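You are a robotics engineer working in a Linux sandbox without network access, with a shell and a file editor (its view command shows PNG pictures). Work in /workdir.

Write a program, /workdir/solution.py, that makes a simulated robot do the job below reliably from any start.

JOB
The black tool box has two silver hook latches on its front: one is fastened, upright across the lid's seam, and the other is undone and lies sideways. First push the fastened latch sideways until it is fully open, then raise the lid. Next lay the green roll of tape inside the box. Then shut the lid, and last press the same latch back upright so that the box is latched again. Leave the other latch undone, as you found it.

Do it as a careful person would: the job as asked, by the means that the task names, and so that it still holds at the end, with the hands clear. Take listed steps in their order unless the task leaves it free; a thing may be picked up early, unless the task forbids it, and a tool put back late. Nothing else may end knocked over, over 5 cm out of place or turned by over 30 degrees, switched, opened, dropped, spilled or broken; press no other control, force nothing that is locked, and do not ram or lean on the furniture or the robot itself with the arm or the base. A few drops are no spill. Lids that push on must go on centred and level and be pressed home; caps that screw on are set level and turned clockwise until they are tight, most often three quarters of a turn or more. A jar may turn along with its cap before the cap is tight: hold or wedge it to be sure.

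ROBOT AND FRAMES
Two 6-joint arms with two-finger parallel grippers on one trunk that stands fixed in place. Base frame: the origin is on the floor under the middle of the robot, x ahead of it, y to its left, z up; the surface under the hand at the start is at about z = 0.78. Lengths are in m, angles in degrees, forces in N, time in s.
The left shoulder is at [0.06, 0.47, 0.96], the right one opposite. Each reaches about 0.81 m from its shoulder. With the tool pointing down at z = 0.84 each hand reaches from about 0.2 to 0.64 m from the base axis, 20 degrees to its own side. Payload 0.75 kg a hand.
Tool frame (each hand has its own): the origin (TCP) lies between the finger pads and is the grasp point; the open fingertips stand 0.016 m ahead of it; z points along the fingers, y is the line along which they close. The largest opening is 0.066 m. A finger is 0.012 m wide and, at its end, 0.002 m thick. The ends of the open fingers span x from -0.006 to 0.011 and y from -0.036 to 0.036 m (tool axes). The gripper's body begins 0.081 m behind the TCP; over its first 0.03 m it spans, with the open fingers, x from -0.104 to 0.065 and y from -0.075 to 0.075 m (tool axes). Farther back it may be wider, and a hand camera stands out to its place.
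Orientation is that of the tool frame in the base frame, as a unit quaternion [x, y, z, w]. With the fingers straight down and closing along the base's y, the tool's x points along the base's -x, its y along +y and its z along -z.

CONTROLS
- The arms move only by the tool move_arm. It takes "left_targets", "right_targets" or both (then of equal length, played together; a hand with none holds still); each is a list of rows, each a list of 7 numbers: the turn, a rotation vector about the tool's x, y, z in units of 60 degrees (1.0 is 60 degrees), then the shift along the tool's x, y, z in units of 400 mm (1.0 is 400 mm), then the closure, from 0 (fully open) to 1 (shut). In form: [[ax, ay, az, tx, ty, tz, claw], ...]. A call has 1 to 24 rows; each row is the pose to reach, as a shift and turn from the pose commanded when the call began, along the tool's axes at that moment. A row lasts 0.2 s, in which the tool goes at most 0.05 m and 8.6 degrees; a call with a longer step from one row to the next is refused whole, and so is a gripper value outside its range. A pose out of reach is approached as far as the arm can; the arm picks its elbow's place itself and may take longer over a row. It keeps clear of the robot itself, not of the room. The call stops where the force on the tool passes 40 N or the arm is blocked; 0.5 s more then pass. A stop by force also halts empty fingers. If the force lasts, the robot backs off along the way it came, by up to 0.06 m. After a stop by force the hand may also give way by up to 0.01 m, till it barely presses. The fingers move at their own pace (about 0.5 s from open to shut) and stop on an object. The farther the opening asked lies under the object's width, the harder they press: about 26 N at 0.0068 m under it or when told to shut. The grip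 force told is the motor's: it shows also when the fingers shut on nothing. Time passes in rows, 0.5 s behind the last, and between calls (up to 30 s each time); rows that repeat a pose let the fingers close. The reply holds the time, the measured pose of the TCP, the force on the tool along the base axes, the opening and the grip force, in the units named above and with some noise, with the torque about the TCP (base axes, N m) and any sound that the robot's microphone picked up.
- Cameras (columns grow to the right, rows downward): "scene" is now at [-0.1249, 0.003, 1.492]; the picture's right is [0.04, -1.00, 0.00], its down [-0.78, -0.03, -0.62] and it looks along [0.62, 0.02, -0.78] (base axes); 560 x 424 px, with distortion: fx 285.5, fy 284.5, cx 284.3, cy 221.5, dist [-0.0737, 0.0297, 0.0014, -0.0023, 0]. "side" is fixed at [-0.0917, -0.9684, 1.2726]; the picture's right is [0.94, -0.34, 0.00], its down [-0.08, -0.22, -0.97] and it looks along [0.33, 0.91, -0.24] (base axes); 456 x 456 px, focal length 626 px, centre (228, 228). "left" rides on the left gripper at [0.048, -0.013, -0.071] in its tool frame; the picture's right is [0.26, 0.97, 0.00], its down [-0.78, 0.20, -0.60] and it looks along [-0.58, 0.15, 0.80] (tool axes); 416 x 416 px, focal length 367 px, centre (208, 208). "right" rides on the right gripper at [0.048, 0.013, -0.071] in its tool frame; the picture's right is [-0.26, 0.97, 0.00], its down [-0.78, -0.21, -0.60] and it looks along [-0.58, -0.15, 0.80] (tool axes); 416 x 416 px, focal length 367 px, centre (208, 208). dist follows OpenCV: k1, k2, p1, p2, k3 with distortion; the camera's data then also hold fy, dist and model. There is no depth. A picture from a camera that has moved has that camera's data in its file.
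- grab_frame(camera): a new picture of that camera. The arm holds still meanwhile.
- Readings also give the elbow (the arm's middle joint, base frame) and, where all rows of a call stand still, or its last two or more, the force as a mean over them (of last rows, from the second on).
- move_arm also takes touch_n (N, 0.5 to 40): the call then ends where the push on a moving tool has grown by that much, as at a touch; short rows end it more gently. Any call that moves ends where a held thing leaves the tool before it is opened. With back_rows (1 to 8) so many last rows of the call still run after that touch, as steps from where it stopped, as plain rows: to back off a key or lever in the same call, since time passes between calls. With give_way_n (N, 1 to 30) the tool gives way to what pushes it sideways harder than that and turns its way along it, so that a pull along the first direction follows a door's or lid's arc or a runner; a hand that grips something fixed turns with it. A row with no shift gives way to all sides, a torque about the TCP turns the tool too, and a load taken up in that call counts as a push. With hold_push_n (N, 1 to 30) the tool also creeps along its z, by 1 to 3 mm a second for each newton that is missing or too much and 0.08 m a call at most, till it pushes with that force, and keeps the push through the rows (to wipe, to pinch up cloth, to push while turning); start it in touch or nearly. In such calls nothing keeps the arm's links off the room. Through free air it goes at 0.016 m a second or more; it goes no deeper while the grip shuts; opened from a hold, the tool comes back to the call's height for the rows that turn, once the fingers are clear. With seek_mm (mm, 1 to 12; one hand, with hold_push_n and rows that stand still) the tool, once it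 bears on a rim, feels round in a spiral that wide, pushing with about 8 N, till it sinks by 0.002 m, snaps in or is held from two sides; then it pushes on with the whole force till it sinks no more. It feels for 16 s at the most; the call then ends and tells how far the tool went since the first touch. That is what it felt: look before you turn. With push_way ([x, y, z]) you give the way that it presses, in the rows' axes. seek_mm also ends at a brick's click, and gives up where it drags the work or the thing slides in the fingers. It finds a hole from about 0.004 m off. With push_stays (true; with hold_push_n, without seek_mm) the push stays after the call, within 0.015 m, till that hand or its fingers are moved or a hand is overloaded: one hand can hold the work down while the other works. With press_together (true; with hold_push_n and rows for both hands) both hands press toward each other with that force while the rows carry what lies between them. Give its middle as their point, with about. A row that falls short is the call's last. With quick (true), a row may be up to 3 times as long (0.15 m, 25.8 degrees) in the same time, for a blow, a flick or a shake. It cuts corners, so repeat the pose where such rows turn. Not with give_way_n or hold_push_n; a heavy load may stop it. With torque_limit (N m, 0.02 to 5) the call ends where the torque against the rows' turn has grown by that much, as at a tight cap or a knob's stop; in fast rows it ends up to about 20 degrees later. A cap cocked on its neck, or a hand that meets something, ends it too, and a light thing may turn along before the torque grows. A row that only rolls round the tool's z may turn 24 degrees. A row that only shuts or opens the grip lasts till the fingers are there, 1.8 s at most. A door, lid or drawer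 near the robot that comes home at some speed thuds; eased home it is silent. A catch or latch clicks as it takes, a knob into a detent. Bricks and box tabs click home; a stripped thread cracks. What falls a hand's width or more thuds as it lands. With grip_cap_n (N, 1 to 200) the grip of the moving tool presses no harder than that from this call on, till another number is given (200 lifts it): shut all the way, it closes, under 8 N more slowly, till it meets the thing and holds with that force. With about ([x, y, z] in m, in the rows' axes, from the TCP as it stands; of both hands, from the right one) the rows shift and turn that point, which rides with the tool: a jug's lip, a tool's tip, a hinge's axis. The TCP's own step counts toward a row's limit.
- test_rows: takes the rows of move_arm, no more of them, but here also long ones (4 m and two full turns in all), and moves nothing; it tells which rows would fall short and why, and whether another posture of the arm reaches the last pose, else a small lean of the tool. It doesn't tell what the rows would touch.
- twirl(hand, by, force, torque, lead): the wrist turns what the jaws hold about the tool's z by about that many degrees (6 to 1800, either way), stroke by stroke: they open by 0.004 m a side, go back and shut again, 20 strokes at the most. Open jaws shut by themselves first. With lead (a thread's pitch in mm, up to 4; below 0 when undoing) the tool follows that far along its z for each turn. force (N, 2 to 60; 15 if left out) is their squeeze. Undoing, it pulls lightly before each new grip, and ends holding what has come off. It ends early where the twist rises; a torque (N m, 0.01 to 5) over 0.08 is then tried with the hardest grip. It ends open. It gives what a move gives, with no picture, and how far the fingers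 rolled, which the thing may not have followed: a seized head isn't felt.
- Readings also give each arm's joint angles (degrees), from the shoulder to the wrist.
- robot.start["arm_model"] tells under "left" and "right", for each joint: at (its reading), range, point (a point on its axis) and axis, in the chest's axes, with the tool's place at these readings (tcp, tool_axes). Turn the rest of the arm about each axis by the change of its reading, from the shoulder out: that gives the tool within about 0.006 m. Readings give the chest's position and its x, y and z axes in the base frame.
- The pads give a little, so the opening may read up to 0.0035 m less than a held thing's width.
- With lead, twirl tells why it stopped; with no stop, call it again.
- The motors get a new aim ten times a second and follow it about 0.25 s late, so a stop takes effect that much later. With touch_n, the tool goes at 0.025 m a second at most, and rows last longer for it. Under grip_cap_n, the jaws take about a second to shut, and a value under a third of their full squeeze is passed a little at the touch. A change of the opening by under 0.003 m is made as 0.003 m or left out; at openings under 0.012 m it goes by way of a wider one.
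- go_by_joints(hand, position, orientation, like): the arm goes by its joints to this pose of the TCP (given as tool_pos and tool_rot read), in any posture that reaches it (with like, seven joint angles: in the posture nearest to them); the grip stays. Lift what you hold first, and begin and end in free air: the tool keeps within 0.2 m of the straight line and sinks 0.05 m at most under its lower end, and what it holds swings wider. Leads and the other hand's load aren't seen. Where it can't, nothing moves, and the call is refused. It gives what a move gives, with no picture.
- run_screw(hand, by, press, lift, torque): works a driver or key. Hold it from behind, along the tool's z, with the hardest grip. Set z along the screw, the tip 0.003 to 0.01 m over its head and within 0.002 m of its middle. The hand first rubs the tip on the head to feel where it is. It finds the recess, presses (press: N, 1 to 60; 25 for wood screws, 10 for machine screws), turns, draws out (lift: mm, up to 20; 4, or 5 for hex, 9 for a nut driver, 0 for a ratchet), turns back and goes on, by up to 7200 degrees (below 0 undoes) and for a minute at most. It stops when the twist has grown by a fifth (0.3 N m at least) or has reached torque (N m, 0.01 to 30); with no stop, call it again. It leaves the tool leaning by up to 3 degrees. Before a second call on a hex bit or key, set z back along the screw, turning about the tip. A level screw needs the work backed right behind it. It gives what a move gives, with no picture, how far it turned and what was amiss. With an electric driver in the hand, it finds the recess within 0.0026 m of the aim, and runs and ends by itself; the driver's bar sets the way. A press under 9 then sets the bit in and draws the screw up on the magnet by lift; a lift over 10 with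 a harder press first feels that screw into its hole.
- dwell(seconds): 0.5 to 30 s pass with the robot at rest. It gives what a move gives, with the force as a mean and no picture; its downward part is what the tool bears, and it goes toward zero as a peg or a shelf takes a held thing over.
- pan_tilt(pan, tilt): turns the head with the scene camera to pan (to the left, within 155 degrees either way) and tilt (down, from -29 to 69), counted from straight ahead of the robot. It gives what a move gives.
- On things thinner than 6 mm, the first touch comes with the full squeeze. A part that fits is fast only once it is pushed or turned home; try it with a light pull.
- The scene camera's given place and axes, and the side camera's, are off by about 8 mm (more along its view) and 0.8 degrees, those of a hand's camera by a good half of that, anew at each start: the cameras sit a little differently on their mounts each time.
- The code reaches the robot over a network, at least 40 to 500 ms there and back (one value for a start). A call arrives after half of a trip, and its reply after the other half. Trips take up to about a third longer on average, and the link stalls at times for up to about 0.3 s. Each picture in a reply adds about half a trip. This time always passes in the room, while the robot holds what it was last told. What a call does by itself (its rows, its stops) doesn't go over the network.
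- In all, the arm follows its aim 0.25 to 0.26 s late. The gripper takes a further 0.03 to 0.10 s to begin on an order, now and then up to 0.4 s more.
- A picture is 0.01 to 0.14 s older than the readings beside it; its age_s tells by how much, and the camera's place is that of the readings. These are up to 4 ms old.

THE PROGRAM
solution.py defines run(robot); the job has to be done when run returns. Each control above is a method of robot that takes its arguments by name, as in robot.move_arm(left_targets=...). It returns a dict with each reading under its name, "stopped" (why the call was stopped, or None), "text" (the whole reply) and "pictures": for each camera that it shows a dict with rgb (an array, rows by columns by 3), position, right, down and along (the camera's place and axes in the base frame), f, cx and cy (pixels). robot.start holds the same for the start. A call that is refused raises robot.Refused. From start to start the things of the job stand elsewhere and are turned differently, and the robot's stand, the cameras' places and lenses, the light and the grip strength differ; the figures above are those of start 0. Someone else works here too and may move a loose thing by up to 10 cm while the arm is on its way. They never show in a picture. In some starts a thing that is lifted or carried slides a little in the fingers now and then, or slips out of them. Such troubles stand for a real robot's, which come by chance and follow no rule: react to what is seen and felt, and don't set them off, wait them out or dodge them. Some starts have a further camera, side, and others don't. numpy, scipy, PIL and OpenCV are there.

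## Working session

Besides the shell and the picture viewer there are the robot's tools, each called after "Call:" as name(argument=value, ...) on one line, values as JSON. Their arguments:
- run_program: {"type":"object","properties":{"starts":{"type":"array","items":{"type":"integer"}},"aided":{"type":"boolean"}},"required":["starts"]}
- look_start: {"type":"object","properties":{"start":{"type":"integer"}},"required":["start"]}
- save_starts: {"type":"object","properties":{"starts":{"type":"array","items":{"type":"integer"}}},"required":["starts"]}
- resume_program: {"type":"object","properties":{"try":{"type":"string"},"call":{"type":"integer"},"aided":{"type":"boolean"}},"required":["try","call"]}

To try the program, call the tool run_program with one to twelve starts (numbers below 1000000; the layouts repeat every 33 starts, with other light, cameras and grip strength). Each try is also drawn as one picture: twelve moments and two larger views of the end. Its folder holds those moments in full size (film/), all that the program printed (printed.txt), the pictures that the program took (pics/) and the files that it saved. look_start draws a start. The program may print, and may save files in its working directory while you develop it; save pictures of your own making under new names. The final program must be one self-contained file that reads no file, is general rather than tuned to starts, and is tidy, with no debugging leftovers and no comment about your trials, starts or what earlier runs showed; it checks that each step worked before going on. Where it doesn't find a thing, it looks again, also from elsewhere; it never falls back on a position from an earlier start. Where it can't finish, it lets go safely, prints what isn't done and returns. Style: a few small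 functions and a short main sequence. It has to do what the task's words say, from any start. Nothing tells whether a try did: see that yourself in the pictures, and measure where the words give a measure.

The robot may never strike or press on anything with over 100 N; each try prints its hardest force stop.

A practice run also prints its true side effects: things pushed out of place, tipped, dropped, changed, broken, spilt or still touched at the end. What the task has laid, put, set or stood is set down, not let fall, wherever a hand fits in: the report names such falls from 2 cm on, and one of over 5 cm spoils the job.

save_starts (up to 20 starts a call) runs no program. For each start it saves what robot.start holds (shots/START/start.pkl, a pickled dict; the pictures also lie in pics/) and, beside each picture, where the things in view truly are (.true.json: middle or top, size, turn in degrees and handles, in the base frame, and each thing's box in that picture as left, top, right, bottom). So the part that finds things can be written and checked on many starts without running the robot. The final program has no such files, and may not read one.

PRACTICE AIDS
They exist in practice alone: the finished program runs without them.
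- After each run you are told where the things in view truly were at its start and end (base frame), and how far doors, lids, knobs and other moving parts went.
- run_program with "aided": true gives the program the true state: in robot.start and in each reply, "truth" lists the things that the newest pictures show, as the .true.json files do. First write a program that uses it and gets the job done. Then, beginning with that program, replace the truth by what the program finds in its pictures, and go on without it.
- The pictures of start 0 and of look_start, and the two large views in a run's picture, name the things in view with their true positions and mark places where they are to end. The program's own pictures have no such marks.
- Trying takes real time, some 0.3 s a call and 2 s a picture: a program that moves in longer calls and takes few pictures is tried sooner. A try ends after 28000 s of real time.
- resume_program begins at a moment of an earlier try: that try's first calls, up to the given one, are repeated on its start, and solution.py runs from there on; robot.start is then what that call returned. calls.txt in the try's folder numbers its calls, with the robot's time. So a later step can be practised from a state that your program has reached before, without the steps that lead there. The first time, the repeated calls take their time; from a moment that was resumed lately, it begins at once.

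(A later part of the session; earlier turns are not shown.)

Call:
run_program(starts=[1019,29,62,95,128,21,13,6,2,0,48,11], aided=true)

```text
start 1019: the program ran to its end; ended at 351 s after 182 calls; force stops 0; side effects: none; picture: runs/030_start1019/film.png
truly, at the start (base frame, m): right tool box hook middle [0.228, -0.005, 0.905], turned to 0.0 degrees (shut 0.0, open 90.0); tool box lid middle [0.344, 0.106, 0.947], turned to -0.0 degrees (shut 0.0, open 105.0); insulating tape middle [0.499, -0.183, 0.789], turned 16.0 degrees; left tool box hook middle [0.241, 0.2, 0.875], turned to 90.0 degrees (shut 0.0, open 90.0); tool box middle [0.346, 0.106, 0.841], turned -94.0 degrees
truly, at the end (base frame, m): right tool box hook middle [0.227, -0.002, 0.905], turned to 0.0 degrees (shut 0.0, open 90.0); tool box lid middle [0.346, 0.107, 0.947], turned to -0.0 degrees (shut 0.0, open 105.0); insulating tape middle [0.328, 0.059, 0.793], turned 14.0 degrees; left tool box hook middle [0.244, 0.203, 0.875], turned to 90.0 degrees (shut 0.0, open 90.0); tool box middle [0.347, 0.107, 0.841], turned -95.0 degrees
truly, parts that move: right tool box hook turns from 0 (shut) to 90 (open) degrees: 0 at the start, 0 to 90 on the way, 0 at the end; tool box lid turns from 0 (shut) to 105 (open) degrees: -0 at the start, -0 to 105 on the way, -0 at the end; left tool box hook turns from 0 (shut) to 90 (open) degrees: 90 at the start, 90 to 90 on the way, 90 at the end; amplifier volume knob turns from -135 (shut) to 135 (open) degrees: -0 at the start, -0 to -0 on the way, -0 at the end; amplifier bass knob turns from -135 (shut) to 135 (open) degrees: -0 at the start, -0 to -0 on the way, -0 at the end; test bulb switch turns from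 -11 (shut) to 11 (open) degrees: -11 at the start, -11 to -11 on the way, -11 at the end; amplifier treble knob turns from -135 (shut) to 135 (open) degrees: -0 at the start, -0 to -0 on the way, -0 at the end
stance (36, 0) tape by box [ 169. -284.]
Done: the tape is in the box, and the box is shut and latched.
calls 182 time 351.2 low matches [(63, 0.71), (65, 0.6), (126, 0.71)]

start 29: the program ran to its end; ended at 342 s after 207 calls; force stops 0; side effects: none; picture: runs/030_start29/film.png
truly, at the start (base frame, m): right tool box hook middle [0.228, -0.005, 0.905], turned to 0.0 degrees (shut 0.0, open 90.0); tool box lid middle [0.344, 0.106, 0.947], turned to -0.0 degrees (shut 0.0, open 105.0); insulating tape middle [0.499, -0.183, 0.789], turned 17.0 degrees; left tool box hook middle [0.241, 0.2, 0.875], turned to 90.0 degrees (shut 0.0, open 90.0); tool box middle [0.346, 0.106, 0.841], turned -94.0 degrees
truly, at the end (base frame, m): right tool box hook middle [0.227, -0.002, 0.905], turned to 0.0 degrees (shut 0.0, open 90.0); tool box lid middle [0.345, 0.108, 0.947], turned to -0.0 degrees (shut 0.0, open 105.0); insulating tape middle [0.329, 0.062, 0.793], turned 31.0 degrees; left tool box hook middle [0.243, 0.203, 0.875], turned to 90.0 degrees (shut 0.0, open 90.0); tool box middle [0.347, 0.108, 0.841], turned -94.0 degrees
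truly, parts that move: right tool box hook turns from 0 (shut) to 90 (open) degrees: 0 at the start, 0 to 90 on the way, 0 at the end; tool box lid turns from 0 (shut) to 105 (open) degrees: -0 at the start, -0 to 105 on the way, -0 at the end; left tool box hook turns from 0 (shut) to 90 (open) degrees: 90 at the start, 90 to 90 on the way, 90 at the end; amplifier volume knob turns from -135 (shut) to 135 (open) degrees: -0 at the start, -0 to -0 on the way, -0 at the end; amplifier bass knob turns from -135 (shut) to 135 (open) degrees: -0 at the start, -0 to -0 on the way, -0 at the end; test bulb switch turns from -11 (shut) to 11 (open) degrees: -11 at the start, -11 to -11 on the way, -11 at the end; amplifier treble knob turns from -135 (shut) to 135 (open) degrees: -0 at the start, -0 to -0 on the way, -0 at the end; test board main switch turns from -8 (shut) to 8 (open) degrees: -8 at the start, -8 to -8 on the way, -8 at the end
stance (36, 0) tape by box [ 170. -283.]
stance (50, 20) tape by box [ 165. -200.]
dev: placed, lid 104.56523834303786 T h 90.0 l 105.0 b [0.346, 0.106] -94.0 t [0.499, -0.104, 0.789] 0
stance (50, 0) tape by box [ 164. -204.]
Done: the tape is in the box, and the box is shut and latched.
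calls 207 time 341.9 low matches [(65, 0.54), (152, 0.68), (154, 0.7)]

start 62: the program ran to its end; ended at 411 s after 206 calls; force stops 0; side effects: none; picture: runs/030_start62/film.png
truly, at the start (base frame, m): right tool box hook middle [0.228, -0.005, 0.905], turned to 0.0 degrees (shut 0.0, open 90.0); tool box lid middle [0.344, 0.106, 0.947], turned to -0.0 degrees (shut 0.0, open 105.0); insulating tape middle [0.499, -0.183, 0.789], turned 16.0 degrees; left tool box hook middle [0.241, 0.2, 0.875], turned to 90.0 degrees (shut 0.0, open 90.0); tool box middle [0.346, 0.106, 0.841], turned -94.0 degrees
truly, at the end (base frame, m): right tool box hook middle [0.227, -0.004, 0.905], turned to 0.0 degrees (shut 0.0, open 90.0); tool box lid middle [0.345, 0.107, 0.947], turned to -0.0 degrees (shut 0.0, open 105.0); insulating tape middle [0.331, 0.057, 0.793], turned 36.0 degrees; left tool box hook middle [0.242, 0.202, 0.875], turned to 90.0 degrees (shut 0.0, open 90.0); tool box middle [0.346, 0.106, 0.841], turned -94.0 degrees
truly, parts that move: right tool box hook turns from 0 (shut) to 90 (open) degrees: 0 at the start, 0 to 90 on the way, 0 at the end; tool box lid turns from 0 (shut) to 105 (open) degrees: -0 at the start, -0 to 105 on the way, -0 at the end; left tool box hook turns from 0 (shut) to 90 (open) degrees: 90 at the start, 90 to 90 on the way, 90 at the end; amplifier volume knob turns from -135 (shut) to 135 (open) degrees: -0 at the start, -0 to -0 on the way, -0 at the end; amplifier bass knob turns from -135 (shut) to 135 (open) degrees: -0 at the start, -0 to -0 on the way, -0 at the end; test bulb switch turns from -11 (shut) to 11 (open) degrees: -11 at the start, -11 to -11 on the way,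 -11 at the end; amplifier treble knob turns from -135 (shut) to 135 (open) degrees: -0 at the start, -0 to -0 on the way, -0 at the end
stance (36, 0) tape by box [ 173. -282.]
stance (50, 20) tape by box [ 140. -218.]
dev: placed, lid 104.49552906641577 T h 90.0 l 105.0 b [0.346, 0.106] -94.0 t [0.469, -0.123, 0.789] 0
stance (50, 0) tape by box [ 137. -224.]
Done: the tape is in the box, and the box is shut and latched.
calls 206 time 411.2 low matches [(68, 0.7)]

start 95: the program ran to its end; ended at 381 s after 206 calls; force stops 0; side effects: none; picture: runs/030_start95/film.png
truly, at the start (base frame, m): right tool box hook middle [0.228, -0.005, 0.905], turned to 0.0 degrees (shut 0.0, open 90.0); tool box lid middle [0.344, 0.106, 0.947], turned to -0.0 degrees (shut 0.0, open 105.0); insulating tape middle [0.499, -0.183, 0.789], turned 17.0 degrees; left tool box hook middle [0.241, 0.2, 0.875], turned to 90.0 degrees (shut 0.0, open 90.0); tool box middle [0.346, 0.106, 0.841], turned -94.0 degrees
truly, at the end (base frame, m): right tool box hook middle [0.227, -0.003, 0.905], turned to 0.0 degrees (shut 0.0, open 90.0); tool box lid middle [0.345, 0.107, 0.947], turned to -0.0 degrees (shut 0.0, open 105.0); insulating tape middle [0.337, 0.057, 0.793], turned 11.0 degrees; left tool box hook middle [0.243, 0.203, 0.875], turned to 90.0 degrees (shut 0.0, open 90.0); tool box middle [0.347, 0.107, 0.841], turned -94.0 degrees
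truly, parts that move: right tool box hook turns from 0 (shut) to 90 (open) degrees: 0 at the start, 0 to 90 on the way, 0 at the end; tool box lid turns from 0 (shut) to 105 (open) degrees: -0 at the start, -0 to 105 on the way, -0 at the end; left tool box hook turns from 0 (shut) to 90 (open) degrees: 90 at the start, 90 to 90 on the way, 90 at the end; amplifier volume knob turns from -135 (shut) to 135 (open) degrees: -0 at the start, -0 to -0 on the way, -0 at the end; amplifier bass knob turns from -135 (shut) to 135 (open) degrees: -0 at the start, -0 to -0 on the way, -0 at the end; test bulb switch turns from -11 (shut) to 11 (open) degrees: -11 at the start, -11 to -11 on the way, -11 at the end; amplifier treble knob turns from -135 (shut) to 135 (open) degrees: -0 at the start, -0 to -0 on the way, -0 at the end; test board main switch turns from -8 (shut) to 8 (open) degrees: -8 at the start, -8 to -8 on the way, -8 at the end
stance (36, 0) tape by box [ 170. -283.]
stance (50, 20) tape by box [ 200. -190.]
dev: placed, lid 105.36842994890453 T h 90.0 l 105.0 b [0.346, 0.106] -94.0 t [0.531, -0.092, 0.791] 3
stance (50, 20) tape by box [ 196. -196.]
Done: the tape is in the box, and the box is shut and latched.
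calls 206 time 380.4 low matches [(33, np.float64(0.72)), (66, 0.66), (68, 0.55), (118, 0.71), (152, 0.71), (156, 0.62)]

start 128: the program ran to its end; ended at 462 s after 218 calls; force stops 0; side effects: none; picture: runs/030_start128/film.png
truly, at the start (base frame, m): right tool box hook middle [0.228, -0.005, 0.905], turned to 0.0 degrees (shut 0.0, open 90.0); tool box lid middle [0.344, 0.106, 0.947], turned to -0.0 degrees (shut 0.0, open 105.0); insulating tape middle [0.499, -0.183, 0.789], turned 17.0 degrees; left tool box hook middle [0.241, 0.2, 0.875], turned to 90.0 degrees (shut 0.0, open 90.0); tool box middle [0.346, 0.106, 0.841], turned -94.0 degrees
truly, at the end (base frame, m): right tool box hook middle [0.228, -0.002, 0.905], turned to 0.0 degrees (shut 0.0, open 90.0); tool box lid middle [0.345, 0.108, 0.947], turned to -0.0 degrees (shut 0.0, open 105.0); insulating tape middle [0.328, 0.059, 0.793], turned 9.0 degrees; left tool box hook middle [0.243, 0.204, 0.875], turned to 90.0 degrees (shut 0.0, open 90.0); tool box middle [0.347, 0.108, 0.841], turned -94.0 degrees
truly, parts that move: right tool box hook turns from 0 (shut) to 90 (open) degrees: 0 at the start, 0 to 90 on the way, 0 at the end; tool box lid turns from 0 (shut) to 105 (open) degrees: -0 at the start, -0 to 105 on the way, -0 at the end; left tool box hook turns from 0 (shut) to 90 (open) degrees: 90 at the start, 90 to 90 on the way, 90 at the end; amplifier volume knob turns from -135 (shut) to 135 (open) degrees: -0 at the start, -0 to -0 on the way, -0 at the end; amplifier bass knob turns from -135 (shut) to 135 (open) degrees: -0 at the start, -0 to -0 on the way, -0 at the end; test bulb switch turns from -11 (shut) to 11 (open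) degrees: -11 at the start, -11 to -11 on the way, -11 at the end; amplifier treble knob turns from -135 (shut) to 135 (open) degrees: -0 at the start, -0 to -0 on the way, -0 at the end; test board main switch turns from -8 (shut) to 8 (open) degrees: -8 at the start, -8 to -8 on the way, -8 at the end
stance (36, 0) tape by box [ 174. -280.]
stance (36, 0) tape by box [ 230. -250.]
dev: placed, lid 105.38032814731615 T h 90.0 l 105.0 b [0.346, 0.106] -94.0 t [0.555, -0.154, 0.789] 0
stow_tape, try 1: the tape has been moved
stance (36, 0) tape by box [ 193. -298.]
Done: the tape is in the box, and the box is shut and latched.
calls 218 time 461.6 low matches [(67, 0.64), (69, 0.57), (164, 0.66), (166, 0.68)]

start 21: the program ran to its end; ended at 382 s after 203 calls; force stops 0; side effects: none; picture: runs/030_start21/film.png
truly, at the start (base frame, m): right tool box hook middle [0.213, 0.041, 0.905], turned to 0.0 degrees (shut 0.0, open 90.0); tool box lid middle [0.325, 0.156, 0.947], turned to -0.0 degrees (shut 0.0, open 105.0); insulating tape middle [0.455, -0.256, 0.789], turned 57.0 degrees; left tool box hook middle [0.219, 0.247, 0.875], turned to 90.0 degrees (shut 0.0, open 90.0); tool box middle [0.327, 0.156, 0.841], turned -92.0 degrees; steel parts dish middle [0.57, 0.23, 0.801], turned -90.0 degrees; tin of nuts middle [0.535, 0.35, 0.8], turned -90.0 degrees; spare heating element middle [0.578, 0.059, 0.793], turned 60.0 degrees; stick of solder middle [0.59, 0.12, 0.782], turned -84.0 degrees
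truly, at the end (base frame, m): right tool box hook middle [0.212, 0.046, 0.905], turned to 0.0 degrees (shut 0.0, open 90.0); tool box lid middle [0.327, 0.158, 0.947], turned to -0.0 degrees (shut 0.0, open 105.0); insulating tape middle [0.32, 0.105, 0.793], turned 53.0 degrees; left tool box hook middle [0.223, 0.251, 0.875], turned to 90.0 degrees (shut 0.0, open 90.0); tool box middle [0.329, 0.158, 0.841], turned -93.0 degrees
truly, parts that move: right tool box hook turns from 0 (shut) to 90 (open) degrees: 0 at the start, 0 to 90 on the way, 0 at the end; tool box lid turns from 0 (shut) to 105 (open) degrees: -0 at the start, -0 to 105 on the way, -0 at the end; left tool box hook turns from 0 (shut) to 90 (open) degrees: 90 at the start, 90 to 90 on the way, 90 at the end; amplifier bass knob turns from -135 (shut) to 135 (open) degrees: -0 at the start, -0 to -0 on the way, -0 at the end; amplifier treble knob turns from -135 (shut) to 135 (open) degrees: -0 at the start, -0 to -0 on the way, -0 at the end; amplifier volume knob turns from -135 (shut) to 135 (open) degrees: -0 at the start, -0 to -0 on the way, -0 at the end; test bulb switch turns from -11 (shut) to 11 (open) degrees: -11 at the start, -11 to -11 on the way, -11 at the end
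stance (36, 0) tape by box [ 142. -407.]
stance (36, 0) tape by box [ 110. -237.]
dev: placed, lid 104.20702563839936 T h 90.0 l 105.0 b [0.327, 0.156] -92.0 t [0.429, -0.084, 0.789] 0
stance (36, 0) tape by box [ 112. -237.]
Done: the tape is in the box, and the box is shut and latched.
calls 203 time 382.1 low matches [(66, 0.65), (68, 0.51), (141, 0.7), (149, 0.7)]

start 13: the program ran to its end; ended at 387 s after 197 calls; force stops 0; side effects: none; picture: runs/030_start13/film.png
truly, at the start (base frame, m): right tool box hook middle [0.263, 0.117, 0.905], turned to 0.0 degrees (shut 0.0, open 90.0); tool box lid middle [0.385, 0.221, 0.947], turned to -0.0 degrees (shut 0.0, open 105.0); insulating tape middle [0.459, -0.141, 0.789], turned -94.0 degrees; left tool box hook middle [0.288, 0.321, 0.874], turned to 90.0 degrees (shut 0.0, open 90.0); tool box middle [0.387, 0.221, 0.841], turned -97.0 degrees; steel parts dish middle [0.62, 0.33, 0.801], turned -90.0 degrees; tin of nuts middle [0.585, 0.45, 0.8], turned -90.0 degrees; stick of solder middle [0.64, 0.22, 0.782], turned -84.0 degrees
truly, at the end (base frame, m): right tool box hook middle [0.263, 0.112, 0.875], turned to 90.0 degrees (shut 0.0, open 90.0); tool box lid middle [0.562, 0.215, 0.998], turned to 105.0 degrees (shut 0.0, open 105.0); insulating tape middle [0.408, -0.022, 0.789], turned -83.0 degrees; tool box top [0.388, 0.235, 0.784], turned -97.0 degrees; left tool box hook middle [0.288, 0.334, 0.875], turned to 90.0 degrees (shut 0.0, open 90.0); tool box middle [0.388, 0.235, 0.841], turned -97.0 degrees
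truly, parts that move: right tool box hook turns from 0 (shut) to 90 (open) degrees: 0 at the start, 0 to 90 on the way, 90 at the end; tool box lid turns from 0 (shut) to 105 (open) degrees: -0 at the start, -0 to 105 on the way, 105 at the end; left tool box hook turns from 0 (shut) to 90 (open) degrees: 90 at the start, 90 to 90 on the way, 90 at the end; amplifier treble knob turns from -135 (shut) to 135 (open) degrees: -0 at the start, -0 to -0 on the way, -0 at the end; amplifier bass knob turns from -135 (shut) to 135 (open) degrees: -0 at the start, -0 to -0 on the way, -0 at the end; amplifier volume knob turns from -135 (shut) to 135 (open) degrees: -0 at the start, -0 to -0 on the way, -0 at the end; test bulb switch turns from -11 (shut) to 11 (open) degrees: -11 at the start, -11 to -11 on the way, -11 at the end
stance (36, 0) tape by box [ 113. -369.]
   !! 91 move_arm ['stopped in row 3 (right hand): the held thing left the tool; the commanded pose is now the measured one']
stow_tape, try 1: stopped in row 3 (right hand): the held thing left the tool; the commanded pose is now the measured one
stance (36, 0) tape by box [ 109. -368.]
stance (36, 0) tape by box [  60. -236.]
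dev: placed, lid 104.33345820677421 T h 90.0 l 105.0 b [0.388, 0.235] -97.0 t [0.415, -0.003, 0.789] 0
stance (36, 0) tape by box [  50. -254.]
stow_tape, try 2: the box is out of reach
stance (36, 0) tape by box [  49. -267.]
stow_tape, try 3: the box is out of reach
stance (36, 0) tape by box [  48. -269.]
stow_tape, try 4: the box is out of reach
Stopped (giving up). Not done: lay the tape in the box, shut the lid, fasten the latch
calls 197 time 386.9 low matches [(14, 0.72), (65, 0.68), (67, 0.61)]

start 6: the program ran to its end; ended at 229 s after 134 calls; force stops 0; side effects: insulating tape is still touched; picture: runs/030_start6/film.png
truly, at the start (base frame, m): right tool box hook middle [0.279, -0.018, 0.905], turned to 0.0 degrees (shut 0.0, open 90.0); tool box lid middle [0.388, 0.1, 0.947], turned to -0.0 degrees (shut 0.0, open 105.0); insulating tape middle [0.306, -0.148, 0.789], turned -83.0 degrees; left tool box hook middle [0.279, 0.188, 0.875], turned to 90.0 degrees (shut 0.0, open 90.0); tool box middle [0.39, 0.1, 0.841], turned -90.0 degrees; spare heating element middle [0.578, 0.059, 0.793], turned 60.0 degrees
truly, at the end (base frame, m): right tool box hook middle [0.279, -0.037, 0.875], turned to 90.0 degrees (shut 0.0, open 90.0); tool box lid middle [0.564, 0.1, 0.998], turned to 105.0 degrees (shut 0.0, open 105.0); insulating tape middle [0.239, -0.337, 1.071], turned -169.0 degrees; tool box top [0.39, 0.1, 0.784], turned -90.0 degrees; left tool box hook middle [0.279, 0.187, 0.875], turned to 90.0 degrees (shut 0.0, open 90.0); tool box middle [0.39, 0.1, 0.841], turned -90.0 degrees; tin of nuts middle [0.535, 0.35, 0.8], turned -90.0 degrees
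truly, parts that move: right tool box hook turns from 0 (shut) to 90 (open) degrees: 0 at the start, 0 to 90 on the way, 90 at the end; tool box lid turns from 0 (shut) to 105 (open) degrees: -0 at the start, -0 to 105 on the way, 105 at the end; left tool box hook turns from 0 (shut) to 90 (open) degrees: 90 at the start, 90 to 90 on the way, 90 at the end; amplifier treble knob turns from -135 (shut) to 135 (open) degrees: -0 at the start, -0 to -0 on the way, -0 at the end; amplifier bass knob turns from -135 (shut) to 135 (open) degrees: -0 at the start, -0 to -0 on the way, -0 at the end; amplifier volume knob turns from -135 (shut) to 135 (open) degrees: -0 at the start, -0 to -0 on the way, -0 at the end; test bulb switch turns from -11 (shut) to 11 (open) degrees: -11 at the start, -11 to -11 on the way, -11 at the end; test board main switch turns from -8 (shut) to 8 (open) degrees: -8 at the start, -8 to -8 on the way, -8 at the end
stance (36, 0) tape by box [ -80. -256.]
stance (50, -20) tape by box [-135. -215.]
   !! 92 move_arm ["right hand out of reach, approached as far as the arm can: row 2 (row 2: the arm would meet the robot's body; short by 0.014 m and 0.0 degrees)"]
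   !! 93 move_arm ["right hand out of reach, approached as far as the arm can: row 1 (row 1: the arm would meet the robot's body; short by 0.019 m and 0.0 degrees)"]
   !! 94 move_arm ["right hand out of reach, approached as far as the arm can: row 1 (row 1: the arm would meet the robot's body; short by 0.019 m and 0.0 degrees)"]
   !! 95 move_arm ["right hand out of reach, approached as far as the arm can: row 1 (row 1: the arm would meet the robot's body; short by 0.018 m and 0.0 degrees)"]
stow_tape, try 1: the right hand does not get there
stow_tape, try 2: the tape is not to be seen
stow_tape, try 3: the tape is not to be seen
stow_tape, try 4: the tape is not to be seen
Stopped (giving up). Not done: lay the tape in the box, shut the lid, fasten the latch
calls 134 time 229.2 low matches [(67, 0.58), (103, 0.0), (105, np.float32(0.2)), (107, 0.0), (115, 0.0), (117, np.float32(0.2)), (119, 0.0), (127, 0.0), (129, np.float32(0.2)), (131, 0.0)]

start 2: the program ran to its end; ended at 355 s after 219 calls; force stops 0; side effects: none; picture: runs/030_start2/film.png
truly, at the start (base frame, m): right tool box hook middle [0.279, 0.032, 0.905], turned to 0.0 degrees (shut 0.0, open 90.0); tool box lid middle [0.388, 0.15, 0.947], turned to -0.0 degrees (shut 0.0, open 105.0); insulating tape middle [0.331, -0.115, 0.789], turned -98.0 degrees; left tool box hook middle [0.279, 0.238, 0.875], turned to 90.0 degrees (shut 0.0, open 90.0); tool box middle [0.39, 0.15, 0.841], turned -90.0 degrees; steel parts dish middle [0.57, 0.28, 0.801], turned -90.0 degrees; soldering iron rest middle [0.569, -0.03, 0.8], turned -90.0 degrees
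truly, at the end (base frame, m): right tool box hook middle [0.279, 0.042, 0.905], turned to 0.0 degrees (shut 0.0, open 90.0); tool box lid middle [0.391, 0.158, 0.947], turned to -0.0 degrees (shut 0.0, open 105.0); insulating tape middle [0.38, 0.111, 0.793], turned -108.0 degrees; left tool box hook middle [0.285, 0.248, 0.875], turned to 90.0 degrees (shut 0.0, open 90.0); tool box middle [0.393, 0.158, 0.841], turned -92.0 degrees; tin of nuts middle [0.535, 0.4, 0.8], turned -90.0 degrees
truly, parts that move: right tool box hook turns from 0 (shut) to 90 (open) degrees: 0 at the start, 0 to 90 on the way, 0 at the end; tool box lid turns from 0 (shut) to 105 (open) degrees: -0 at the start, -0 to 105 on the way, -0 at the end; left tool box hook turns from 0 (shut) to 90 (open) degrees: 90 at the start, 90 to 90 on the way, 90 at the end; amplifier treble knob turns from -135 (shut) to 135 (open) degrees: -0 at the start, -0 to -0 on the way, -0 at the end; amplifier bass knob turns from -135 (shut) to 135 (open) degrees: -0 at the start, -0 to -0 on the way, -0 at the end; amplifier volume knob turns from -135 (shut) to 135 (open) degrees: -0 at the start, -0 to -0 on the way, -0 at the end; test bulb switch turns from -11 (shut) to 11 (open) degrees: -11 at the start, -11 to -11 on the way, -11 at the end
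stow_tape, try 1: the tape has been moved
stance (36, 0) tape by box [ -22. -318.]
stance (50, 0) tape by box [-143. -195.]
dev: placed, lid 104.11622149057975 T h 90.0 l 105.0 b [0.392, 0.154] -90.0 t [0.241, -0.042, 0.789] 0
stance (50, 0) tape by box [-149. -201.]
Done: the tape is in the box, and the box is shut and latched.
calls 219 time 354.9 low matches [(65, 0.71), (67, 0.66)]

start 0: the program ran to its end; ended at 327 s after 205 calls; force stops 0; side effects: none; picture: runs/030_start0/film.png
truly, at the start (base frame, m): right tool box hook middle [0.279, 0.032, 0.905], turned to 0.0 degrees (shut 0.0, open 90.0); tool box lid middle [0.388, 0.15, 0.947], turned to -0.0 degrees (shut 0.0, open 105.0); insulating tape middle [0.409, -0.116, 0.789], turned -10.0 degrees; left tool box hook middle [0.279, 0.238, 0.875], turned to 90.0 degrees (shut 0.0, open 90.0); tool box middle [0.39, 0.15, 0.841], turned -90.0 degrees; spare heating element middle [0.578, 0.109, 0.793], turned 60.0 degrees; steel parts dish middle [0.57, 0.28, 0.801], turned -90.0 degrees; stick of solder middle [0.59, 0.17, 0.782], turned -84.0 degrees; soldering iron rest middle [0.569, -0.03, 0.8], turned -90.0 degrees
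truly, at the end (base frame, m): right tool box hook middle [0.277, 0.035, 0.905], turned to 0.0 degrees (shut 0.0, open 90.0); tool box lid middle [0.388, 0.152, 0.947], turned to -0.0 degrees (shut 0.0, open 105.0); insulating tape middle [0.38, 0.098, 0.793], turned -14.0 degrees; left tool box hook middle [0.28, 0.241, 0.875], turned to 90.0 degrees (shut 0.0, open 90.0); tool box middle [0.39, 0.152, 0.841], turned -91.0 degrees
truly, parts that move: right tool box hook turns from 0 (shut) to 90 (open) degrees: 0 at the start, 0 to 90 on the way, 0 at the end; tool box lid turns from 0 (shut) to 105 (open) degrees: -0 at the start, -0 to 105 on the way, -0 at the end; left tool box hook turns from 0 (shut) to 90 (open) degrees: 90 at the start, 90 to 90 on the way, 90 at the end; amplifier treble knob turns from -135 (shut) to 135 (open) degrees: -0 at the start, -0 to -0 on the way, -0 at the end; amplifier bass knob turns from -135 (shut) to 135 (open) degrees: -0 at the start, -0 to -0 on the way, -0 at the end; amplifier volume knob turns from -135 (shut) to 135 (open) degrees: -0 at the start, -0 to -0 on the way, -0 at the end; test bulb switch turns from -11 (shut) to 11 (open) degrees: -11 at the start, -11 to -11 on the way, -11 at the end
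stance (36, 0) tape by box [  21. -268.]
stance (36, 0) tape by box [   0. -236.]
dev: placed, lid 104.3824621394232 T h 90.0 l 105.0 b [0.39, 0.15] -90.0 t [0.387, -0.084, 0.789] 0
stance (36, 0) tape by box [  -1. -236.]
Done: the tape is in the box, and the box is shut and latched.
calls 205 time 327.1 low matches []

start 48: the program ran to its end; ended at 381 s after 210 calls; force stops 0; side effects: none; picture: runs/030_start48/film.png
truly, at the start (base frame, m): right tool box hook middle [0.246, 0.008, 0.905], turned to 0.0 degrees (shut 0.0, open 90.0); tool box lid middle [0.351, 0.13, 0.947], turned to -0.0 degrees (shut 0.0, open 105.0); insulating tape middle [0.474, -0.167, 0.789], turned -65.0 degrees; left tool box hook middle [0.24, 0.214, 0.875], turned to 90.0 degrees (shut 0.0, open 90.0); tool box middle [0.353, 0.13, 0.841], turned -88.0 degrees; soldering iron rest middle [0.569, -0.03, 0.8], turned -90.0 degrees; spare heating element middle [0.578, 0.109, 0.793], turned 60.0 degrees
truly, at the end (base frame, m): right tool box hook middle [0.245, 0.008, 0.905], turned to 0.0 degrees (shut 0.0, open 90.0); tool box lid middle [0.351, 0.129, 0.947], turned to -0.0 degrees (shut 0.0, open 105.0); insulating tape middle [0.342, 0.077, 0.793], turned -68.0 degrees; left tool box hook middle [0.24, 0.214, 0.875], turned to 90.0 degrees (shut 0.0, open 90.0); tool box middle [0.353, 0.129, 0.841], turned -89.0 degrees
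truly, parts that move: right tool box hook turns from 0 (shut) to 90 (open) degrees: 0 at the start, 0 to 90 on the way, 0 at the end; tool box lid turns from 0 (shut) to 105 (open) degrees: -0 at the start, -0 to 105 on the way, -0 at the end; left tool box hook turns from 0 (shut) to 90 (open) degrees: 90 at the start, 90 to 90 on the way, 90 at the end; amplifier treble knob turns from -135 (shut) to 135 (open) degrees: -0 at the start, -0 to -0 on the way, -0 at the end; amplifier bass knob turns from -135 (shut) to 135 (open) degrees: -0 at the start, -0 to -0 on the way, -0 at the end; amplifier volume knob turns from -135 (shut) to 135 (open) degrees: -0 at the start, -0 to -0 on the way, -0 at the end; test bulb switch turns from -11 (shut) to 11 (open) degrees: -11 at the start, -11 to -11 on the way, -11 at the end; test board main switch turns from -8 (shut) to 8 (open) degrees: -8 at the start, -8 to -8 on the way, -8 at the end
stance (36, 0) tape by box [ 114. -301.]
stance (36, 0) tape by box [ 170. -270.]
dev: placed, lid 104.52085537653493 T h 90.0 l 105.0 b [0.353, 0.13] -88.0 t [0.527, -0.134, 0.789] 0
stance (36, 0) tape by box [ 168. -269.]
Done: the tape is in the box, and the box is shut and latched.
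calls 210 time 381.1 low matches [(67, 0.64), (69, 0.47), (153, 0.65), (155, 0.67), (157, 0.68)]

start 11: the program ran to its end; ended at 405 s after 247 calls; force stops 0; side effects: none; picture: runs/030_start11/film.png
truly, at the start (base frame, m): right tool box hook middle [0.279, 0.032, 0.905], turned to 0.0 degrees (shut 0.0, open 90.0); tool box lid middle [0.388, 0.15, 0.947], turned to -0.0 degrees (shut 0.0, open 105.0); insulating tape middle [0.302, -0.137, 0.789], turned -107.0 degrees; left tool box hook middle [0.279, 0.238, 0.875], turned to 90.0 degrees (shut 0.0, open 90.0); tool box middle [0.39, 0.15, 0.841], turned -90.0 degrees; steel parts dish middle [0.57, 0.28, 0.801], turned -90.0 degrees; soldering iron rest middle [0.569, -0.03, 0.8], turned -90.0 degrees
truly, at the end (base frame, m): right tool box hook middle [0.277, 0.033, 0.905], turned to 0.0 degrees (shut 0.0, open 90.0); tool box lid middle [0.387, 0.151, 0.947], turned to -0.0 degrees (shut 0.0, open 105.0); insulating tape middle [0.369, 0.097, 0.793], turned -106.0 degrees; left tool box hook middle [0.279, 0.239, 0.875], turned to 90.0 degrees (shut 0.0, open 90.0); tool box middle [0.389, 0.151, 0.841], turned -90.0 degrees
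truly, parts that move: right tool box hook turns from 0 (shut) to 90 (open) degrees: 0 at the start, 0 to 90 on the way, 0 at the end; tool box lid turns from 0 (shut) to 105 (open) degrees: -0 at the start, -0 to 105 on the way, -0 at the end; left tool box hook turns from 0 (shut) to 90 (open) degrees: 90 at the start, 90 to 90 on the way, 90 at the end; amplifier treble knob turns from -135 (shut) to 135 (open) degrees: -0 at the start, -0 to -0 on the way, -0 at the end; amplifier bass knob turns from -135 (shut) to 135 (open) degrees: -0 at the start, -0 to -0 on the way, -0 at the end; amplifier volume knob turns from -135 (shut) to 135 (open) degrees: -0 at the start, -0 to -0 on the way, -0 at the end; test bulb switch turns from -11 (shut) to 11 (open) degrees: -11 at the start, -11 to -11 on the way, -11 at the end
stow_tape, try 1: dev: lid shut on purpose
stow_tape, try 2: the tape has been moved
stance (36, 0) tape by box [ -26. -313.]
Done: the tape is in the box, and the box is shut and latched.
calls 247 time 404.9 low matches [(13, 0.7), (65, 0.64), (67, 0.52), (86, 0.7), (92, 0.67), (131, 0.63), (133, 0.53), (189, 0.66), (197, 0.67), (217, 0.72)]
```

```bash
cd /workdir && cut -c1-250 runs/030_start13/notes.txt | sed -n 1,75p
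```

```text
move 1 prepare left err [-0.5  0.2  0.7] F [10.5 -5.   5.8] w 66.1 lead [ 0.2 -0.6  0.3 -0.   0.5  0.1] T h 0.0 l -0.0 b [0.387, 0.221] -97.0 t [0.459, -0.141, 0.789] 0
move 2 prepare right err [-2.1 -1.3  1.8] F [7.4 8.  8.7] w 66.1 lead [ 0.5  0.   0.  -0.7 -0.1  0.4] T h 0.0 l -0.0 b [0.387, 0.221] -97.0 t [0.459, -0.141, 0.789] 0
CHECKPOINT 1 3
  look 5 survey scene match 0.81  shift  [-0.1] [379.9 209.3  -6.9] [0. 0.] 2.6s T h 0.0 l -0.0 b [0.387, 0.221] -97.0 t [0.459, -0.141, 0.789] 0
move 6 face_latch left err [-0.2  0.5 -3.8] F [-1.5 -1.3  6.4] w 66.1 lead [-0.3  0.5  0.3  0.6 -0.5 -0.5] T h 0.0 l -0.0 b [0.387, 0.221] -97.0 t [0.459, -0.141, 0.789] 0
  look 7 face_latch left match 0.86  shift [ -0.6 -11.4  -0.5] [-0.1] [381.2 218.3  -6.9] [0. 0.] 2.2s T h 0.0 l -0.0 b [0.387, 0.221] -97.0 t [0.459, -0.141, 0.789] 0
     latch 0.0 0.0
move 8 at_work left err [ 0.3  0.1 -1.5] F [-0.5  0.7  5.7] w 66.1 lead [-0.3  0.3  0.1  0.7 -0.3 -0.6] T h 0.0 l -0.0 b [0.387, 0.221] -97.0 t [0.459, -0.141, 0.789] 0
move 9 at_work left err [ 1.2 -0.7 -5.5] F [ 1.8 -0.3 -8.8] w 66.1 lead [-0.2 -1.6 -0.5  0.9  0.  -0.9] T h 0.0 l -0.0 b [0.387, 0.221] -97.0 t [0.459, -0.141, 0.789] 0
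move 10 at_work left err [-2.1 -1.   2.2] F [ -8.1   2.8 -10.6] w 66.1 lead [-0.1  1.  -0.7  0.2  0.3 -0.1] T h 0.0 l -0.0 b [0.387, 0.221] -97.0 t [0.459, -0.141, 0.789] 0
CHECKPOINT 2 10
  look 12 survey scene match 0.78  shift  [-0.] [380.8 216.5  -7. ] [0. 0.] 4.7s T h 0.0 l -0.0 b [0.387, 0.221] -97.0 t [0.459, -0.141, 0.789] 0
move 13 box_held right err [-3.   3.4 -9.1] F [-13.6 -22.2 -12.6] w 66.1 lead [ 0.1  0.7 -0.5  0.1  0.  -0.1] T h 0.0 l -0.0 b [0.387, 0.221] -97.0 t [0.459, -0.141, 0.789] 0
  look 14 box_held right match 0.72  shift [-12.3  -7.3   0.2] [-0.5] [385.6 227.5  -5.3] [0. 0.] 2.6s T h 0.0 l -0.0 b [0.387, 0.221] -97.0 t [0.459, -0.141, 0.789] 0
move 16 box_held right err [ 0.  -0.4 -1. ] F [-15.  -23.8  -5.4] w 0.0 lead [ 0.2  0.8 -0.9  0.  -0.4 -0. ] T h 0.0 l -0.0 b [0.387, 0.221] -97.0 t [0.459, -0.141, 0.789] 0
move 17 box_held right err [-0.1  1.6  2.1] F [3.4 5.2 7.4] w 0.0 lead [ 0.1  0.6  0.7 -0.2 -0.7  0. ] T h 0.0 l -0.0 b [0.387, 0.221] -97.0 t [0.459, -0.141, 0.789] 0
move 18 box_held right err [ 2.2  5.3 27. ] F [14.3 25.  14. ] w 0.0 lead [-0.3  0.8  1.1 -0.6  0.7 -0. ] T h 0.0 l -0.0 b [0.387, 0.221] -97.0 t [0.459, -0.141, 0.789] 0
move 19 face_latch left err [ 0.1 -1.1 -1.8] F [-1.3 -0.5  7.7] w 66.1 lead [-0.1  0.4  0.4  0.3 -0.4  0.1] T h 0.0 l -0.0 b [0.387, 0.221] -97.0 t [0.459, -0.141, 0.789] 0
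  look 20 face_latch left match 0.90  shift [ 1.7 -1.9  0.2] [0.] [385.5 227.9  -5.5] [0. 0.] 3.2s T h 0.0 l -0.0 b [0.387, 0.221] -97.0 t [0.459, -0.141, 0.789] 0
     latch 0.2 0.0
move 21 push_latch left err [ 1.7  2.2 -0.8] F [-1.3 -1.5  5.8] w 66.1 lead [-0.1  0.5  0.1  0.1 -0.4  0.2] T h 0.0 l -0.0 b [0.387, 0.221] -97.0 t [0.459, -0.141, 0.789] 0
  look 22 push_latch left match 0.84  shift [-1.1  1.   0.7] [0.] [388.7 227.2  -5.9] [0. 0.] 1.3s T h 0.0 l -0.0 b [0.387, 0.221] -97.0 t [0.459, -0.141, 0.789] 0
     latch 0.0 0.0
move 23 push_latch left err [-0.6 -0.6  0.8] F [-3.7 12.3  1.6] w 66.1 lead [-0.4  0.2 -0.4  0.3 -1.1 -0.7] T h 0.0 l -0.0 b [0.387, 0.221] -97.0 t [0.459, -0.141, 0.789] 0
  look 24 push_latch left match 0.85  shift [-0.4 -0.4 -0. ] [0.] [389.3 227.7  -6. ] [0. 0.] 0.9s T h 0.0 l -0.0 b [0.387, 0.221] -97.0 t [0.459, -0.141, 0.789] 0
     latch 0.1 0.0
move 25 push_latch left err [ 1.7  2.1 -0.6] F [-3.7 16.2  3.1] w 66.1 lead [ 0.3  0.4 -0.7  0.1 -0.9  0. ] T h 28.2 l -0.0 b [0.387, 0.221] -97.0 t [0.459, -0.141, 0.789] 0
  look 26 push_latch left match 0.90  shift [1.6 0.2 0.1] [0.] [388.6 227.4  -6. ] [0. 0.] 2.7s T h 28.3 l -0.0 b [0.387, 0.221] -97.0 t [0.459, -0.141, 0.789] 0
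     latch 28.3 28.3
move 27 push_latch left err [3.4 0.1 1.9] F [-0.9 13.6  4.9] w 66.1 lead [ 0.3  0.4 -0.3  0.6 -1.  -0.1] T h 55.8 l -0.0 b [0.387, 0.22] -97.0 t [0.459, -0.141, 0.789] 0
  look 28 push_latch left match 0.84  shift [-0.2  0.5 -0.2] [0.] [388.8 227.   -6. ] [0. 0.] 0.8s T h 55.9 l -0.0 b [0.387, 0.22] -97.0 t [0.459, -0.141, 0.789] 0
     latch 55.3 55.9
move 29 push_latch left err [ 2.3 -1.5  4.1] F [-0.3 -3.5 10.2] w 65.8 lead [ 0.2  0.7  0.3  1.  -0.6  0.3] T h 80.8 l -0.0 b [0.387, 0.22] -97.0 t [0.459, -0.141, 0.789] 0
  look 30 push_latch left match 0.91  shift [ 0.5  0.  -1.1] [0.] [388.4 227.   -6. ] [0. 0.] 1.2s T h 80.9 l -0.0 b [0.387, 0.22] -97.0 t [0.459, -0.141, 0.789] 0
     latch 81.4 80.9
move 31 push_latch left err [ 3.1 -3.8  7.5] F [-4.2 -8.8 15.4] w 66.1 lead [-0.1  0.9  0.7  1.3 -0.7  0.9] T h 90.0 l -0.0 b [0.387, 0.22] -97.0 t [0.459, -0.141, 0.789] 0
  look 32 push_latch left match 0.79  shift [-0.7  0.2  0.5] [0.] [388.3 226.7  -5.8] [0. 0.] 1.1s T h 90.0 l -0.0 b [0.387, 0.22] -97.0 t [0.459, -0.141, 0.789] 0
     latch 90.0 90.0
move 33 push_latch left err [ 0.9  0.2 -2.3] F [ 0.8  0.  -9.8] w 66.1 lead [ 0.2 -1.7 -0.5  0.6 -0.  -0.3] T h 90.0 l -0.0 b [0.387, 0.22] -97.0 t [0.459, -0.141, 0.789] 0
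move 34 push_latch left err [ 1.2  0.3 -3.1] F [  2.2 -14.3  -6.6] w 66.1 lead [ 0.3 -1.7  0.1  0.8  0.4 -0.1] T h 90.0 l -0.0 b [0.387, 0.22] -97.0 t [0.459, -0.141, 0.789] 0
move 35 face_latch left err [-1.5 -0.7  2.3] F [-1.   0.5  7.1] w 66.1 lead [-0.4  0.3  0.3  0.4 -0.5 -0.2] T h 90.0 l -0.0 b [0.387, 0.22] -97.0 t [0.459, -0.141, 0.789] 0
  look 36 face_latch left match 0.86  shift [ 0.3 -0.   0.2] [0.] [387.6 227.2  -5.7] [0. 0.] 1.3s T h 90.0 l -0.0 b [0.387, 0.22] -97.0 t [0.459, -0.141, 0.789] 0
     latch 90.0 90.0
move 37 at_work left err [-0.5 -0.2 -1.7] F [ 1.6 -1.7 -9.4] w 66.1 lead [-0.3 -1.4 -0.6  1.  -0.1 -0.8] T h 90.0 l -0.0 b [0.387, 0.22] -97.0 t [0.459, -0.141, 0.789] 0
move 38 at_work left err [-0.5 -0.4  0. ] F [-0.8 -3.4 -7.4] w 66.1 lead [-0.9 -1.2 -0.8  1.2  0.2 -1.1] T h 90.0 l -0.0 b [0.387, 0.22] -97.0 t [0.459, -0.141, 0.789] 0
move 39 at_work left err [-0.  -0.3  1.6] F [-7.3  1.9 -9.9] w 66.1 lead [-0.1  0.9 -0.7  0.2  0.4 -0.3] T h 90.0 l -0.0 b [0.387, 0.22] -97.0 t [0.459, -0.141, 0.789] 0
move 40 at_work right err [-0.7 -2.1 -0.2] F [2.6 5.7 8.3] w 0.0 lead [-0.2  1.2  0.5 -0.7  0.7 -0.1] T h 90.0 l -0.0 b [0.387, 0.22] -97.0 t [0.459, -0.141, 0.789] 0
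move 41 at_work right err [  2.6  -2.  -16.6] F [-15.9 -25.1 -11.8] w 0.0 lead [ 0.4  0.7 -0.9 -0.6  0.4  0.7] T h 90.0 l -0.0 b [0.387, 0.22] -97.0 t [0.459, -0.141, 0.789] 0
move 42 at_work right err [-1.3 -1.7  4.6] F [8.1 8.2 7. ] w 0.0 lead [ 0.5  0.  -0.1 -0.6  0.5  0.6] T h 90.0 l -0.0 b [0.387, 0.22] -97.0 t [0.459, -0.141, 0.789] 0
CHECKPOINT 3 43
  look 45 survey scene match 0.90  shift  [0.1] [387.3 244.4  -6. ] [0. 0.] 2.3s T h 90.0 l -0.0 b [0.387, 0.22] -97.0 t [0.459, -0.141, 0.789] 0
move 46 swing_lid left err [-0.6  1.   2.2] F [ -4.2 -11.1  -0.5] w 66.1 lead [-0.3 -0.9  0.2 -0.1 -1.2 -0.3] T h 90.0 l -0.0 b [0.387, 0.22] -97.0 t [0.459, -0.141, 0.789] 0
move 47 swing_lid left err [ 2.7  0.1 -2.3] F [-2.4 -3.8  7.7] w 66.1 lead [ 0.4  0.   0.4  0.6 -0.4  0. ] T h 90.0 l -0.0 b [0.387, 0.22] -97.0 t [0.459, -0.141, 0.789] 0
move 48 swing_lid left err [-0.2  0.5  0.4] F [  0.5  -9.4 -13.8] w 66.1 lead [ 0.6 -1.8  0.3  0.9 -0.6 -0.5] T h 90.0 l -0.0 b [0.387, 0.22] -97.0 t [0.459, -0.141, 0.789] 0
  look 49 swing_lid left match 0.81  shift [-2.5 16.7 -0.2] [-0.3] [391.7 237.   -5.2] [0. 0.] 1.5s T h 90.0 l -0.0 b [0.387, 0.22] -97.0 t [0.459, -0.141, 0.789] 0
     heels (off wall, y, t) [array([ 64. ,  31.6, -12.1]), array([53.4, 31.1, 53.1])]
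move 50 swing_lid left err [-0.  -1.4  0.1] F [-2.3  8.2  7.5] w 66.1 lead [ 0.3  0.3 -0.2  0.3 -0.7  0.6] T h 90.0 l -0.0 b [0.387, 0.22] -97.0 t [0.459, -0.141, 0.789] 0
  look 51 swing_lid left match 0.87  shift [-0.   1.  -0.3] [-0.3] [391.8 236.7  -5.1] [0. 0.] 2.0s T h 90.0 l -0.0 b [0.387, 0.22] -97.0 t [0.459, -0.141, 0.789] 0
     heels (off wall, y, t) [array([ 35.7,   7.1, -16.8]), array([24.8,  6.8, 48.4])]
move 53 swing_lid left err [ 0.5  0.5 -0.1] F [-3.7  8.   7.7] w 30.0 lead [ 0.5  0.4 -0.3  0.5 -0.6  0.7] T h 90.0 l -0.0 b [0.387, 0.22] -97.0 t [0.459, -0.141, 0.789] 0
move 54 swing_lid left err [-1.6  0.4 -1. ] F [ -2.9  -0.1 -17.2] w 30.5 lead [ 0.2 -1.  -0.5  0.2 -0.2  0.4] T h 90.0 l 10.6 b [0.387, 0.22] -97.0 t [0.459, -0.141, 0.789] 0
  look 55 swing_lid left match 0.88  shift [-0.2  0.9  0.6] [10.1] [392.  236.2  -5. ] [0. 0.] 2.3s T h 90.0 l 10.6 b [0.387, 0.22] -97.0 t [0.459, -0.141, 0.789] 0
     heels (off wall, y, t) [array([6.8, 1.1, 4.7]), array([ 6.6,  1. , 35.2])]
move 56 swing_lid left err [-0.8  0.3 -1.6] F [ -2.6  -3.4 -12.2] w 30.5 lead [ 0.1 -1.1 -0.8  1.2 -0.3 -0.8] T h 90.0 l 24.0 b [0.387, 0.22] -97.0 t [0.459, -0.141, 0.789] 0
  look 57 swing_lid left match 0.83  shift [2.8 1.2 4.2] [24.] [391.9 235.5  -5. ] [0. 0.] 1.3s T h 90.0 l 24.1 b [0.387, 0.22] -97.0 t [0.459, -0.141, 0.789] 0
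     heels (off wall, y, t) [array([4.3, 1.2, 5.6]), array([ 4.9,  1.7, 36. ])]
move 58 swing_lid left err [-2.  -1.6 -1.3] F [-7.2  8.5 -7.6] w 30.5 lead [-0.2  0.7 -0.9  0.2  0.3 -0.2] T h 90.0 l 36.5 b [0.387, 0.22] -97.0 t [0.459, -0.141, 0.789] 0
  look 59 swing_lid left match 0.85  shift [-1.5 -2.5  0.5] [35.8] [391.8 235.6  -4.7] [0. 0.] 2.2s T h 90.0 l 36.6 b [0.387, 0.22] -97.0 t [0.459, -0.141, 0.789] 0
     heels (off wall, y, t) [array([ 7.4, -4.5,  4.6]), array([ 6.7, -4.6, 35.1])]
move 60 swing_lid left err [-0.6 -1.1  1.7] F [-10.2   4.   -8.5] w 30.2 lead [-0.6  0.7 -0.5  1.1 -0.  -0.9] T h 90.0 l 50.9 b [0.387, 0.22] -97.0 t [0.459, -0.141, 0.789] 0
  look 61 swing_lid left match 0.85  shift [3.2 0.6 0.5] [50.4] [391.7 235.   -4.6] [0. 0.] 1.0s T h 90.0 l 50.9 b [0.387, 0.22] -97.0 t [0.459, -0.141, 0.789] 0
     heels (off wall, y, t) [array([ 5. , -0.6,  5.3]), array([ 5.5, -0.5, 35.5])]
move 62 swing_lid left err [1.6 0.6 0.4] F [-11.8   4.3  -8.4] w 30.2 lead [-0.1  0.5 -0.5  0.2 -0.   0.2] T h 90.0 l 63.5 b [0.387, 0.22] -97.0 t [0.459, -0.141, 0.789] 0
  look 63 swing_lid left match 0.79  shift [4.3 2.8 0.1] [64.] [391.5 234.2  -4.5] [0. 0.] 0.9s T h 90.0 l 63.5 b [0.387, 0.22] -97.0 t [0.459, -0.141, 0.789] 0
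     heels (off wall, y, t) [array([2.8, 3.3, 5.5]), array([ 3.8,  3.4, 35.7])]
```

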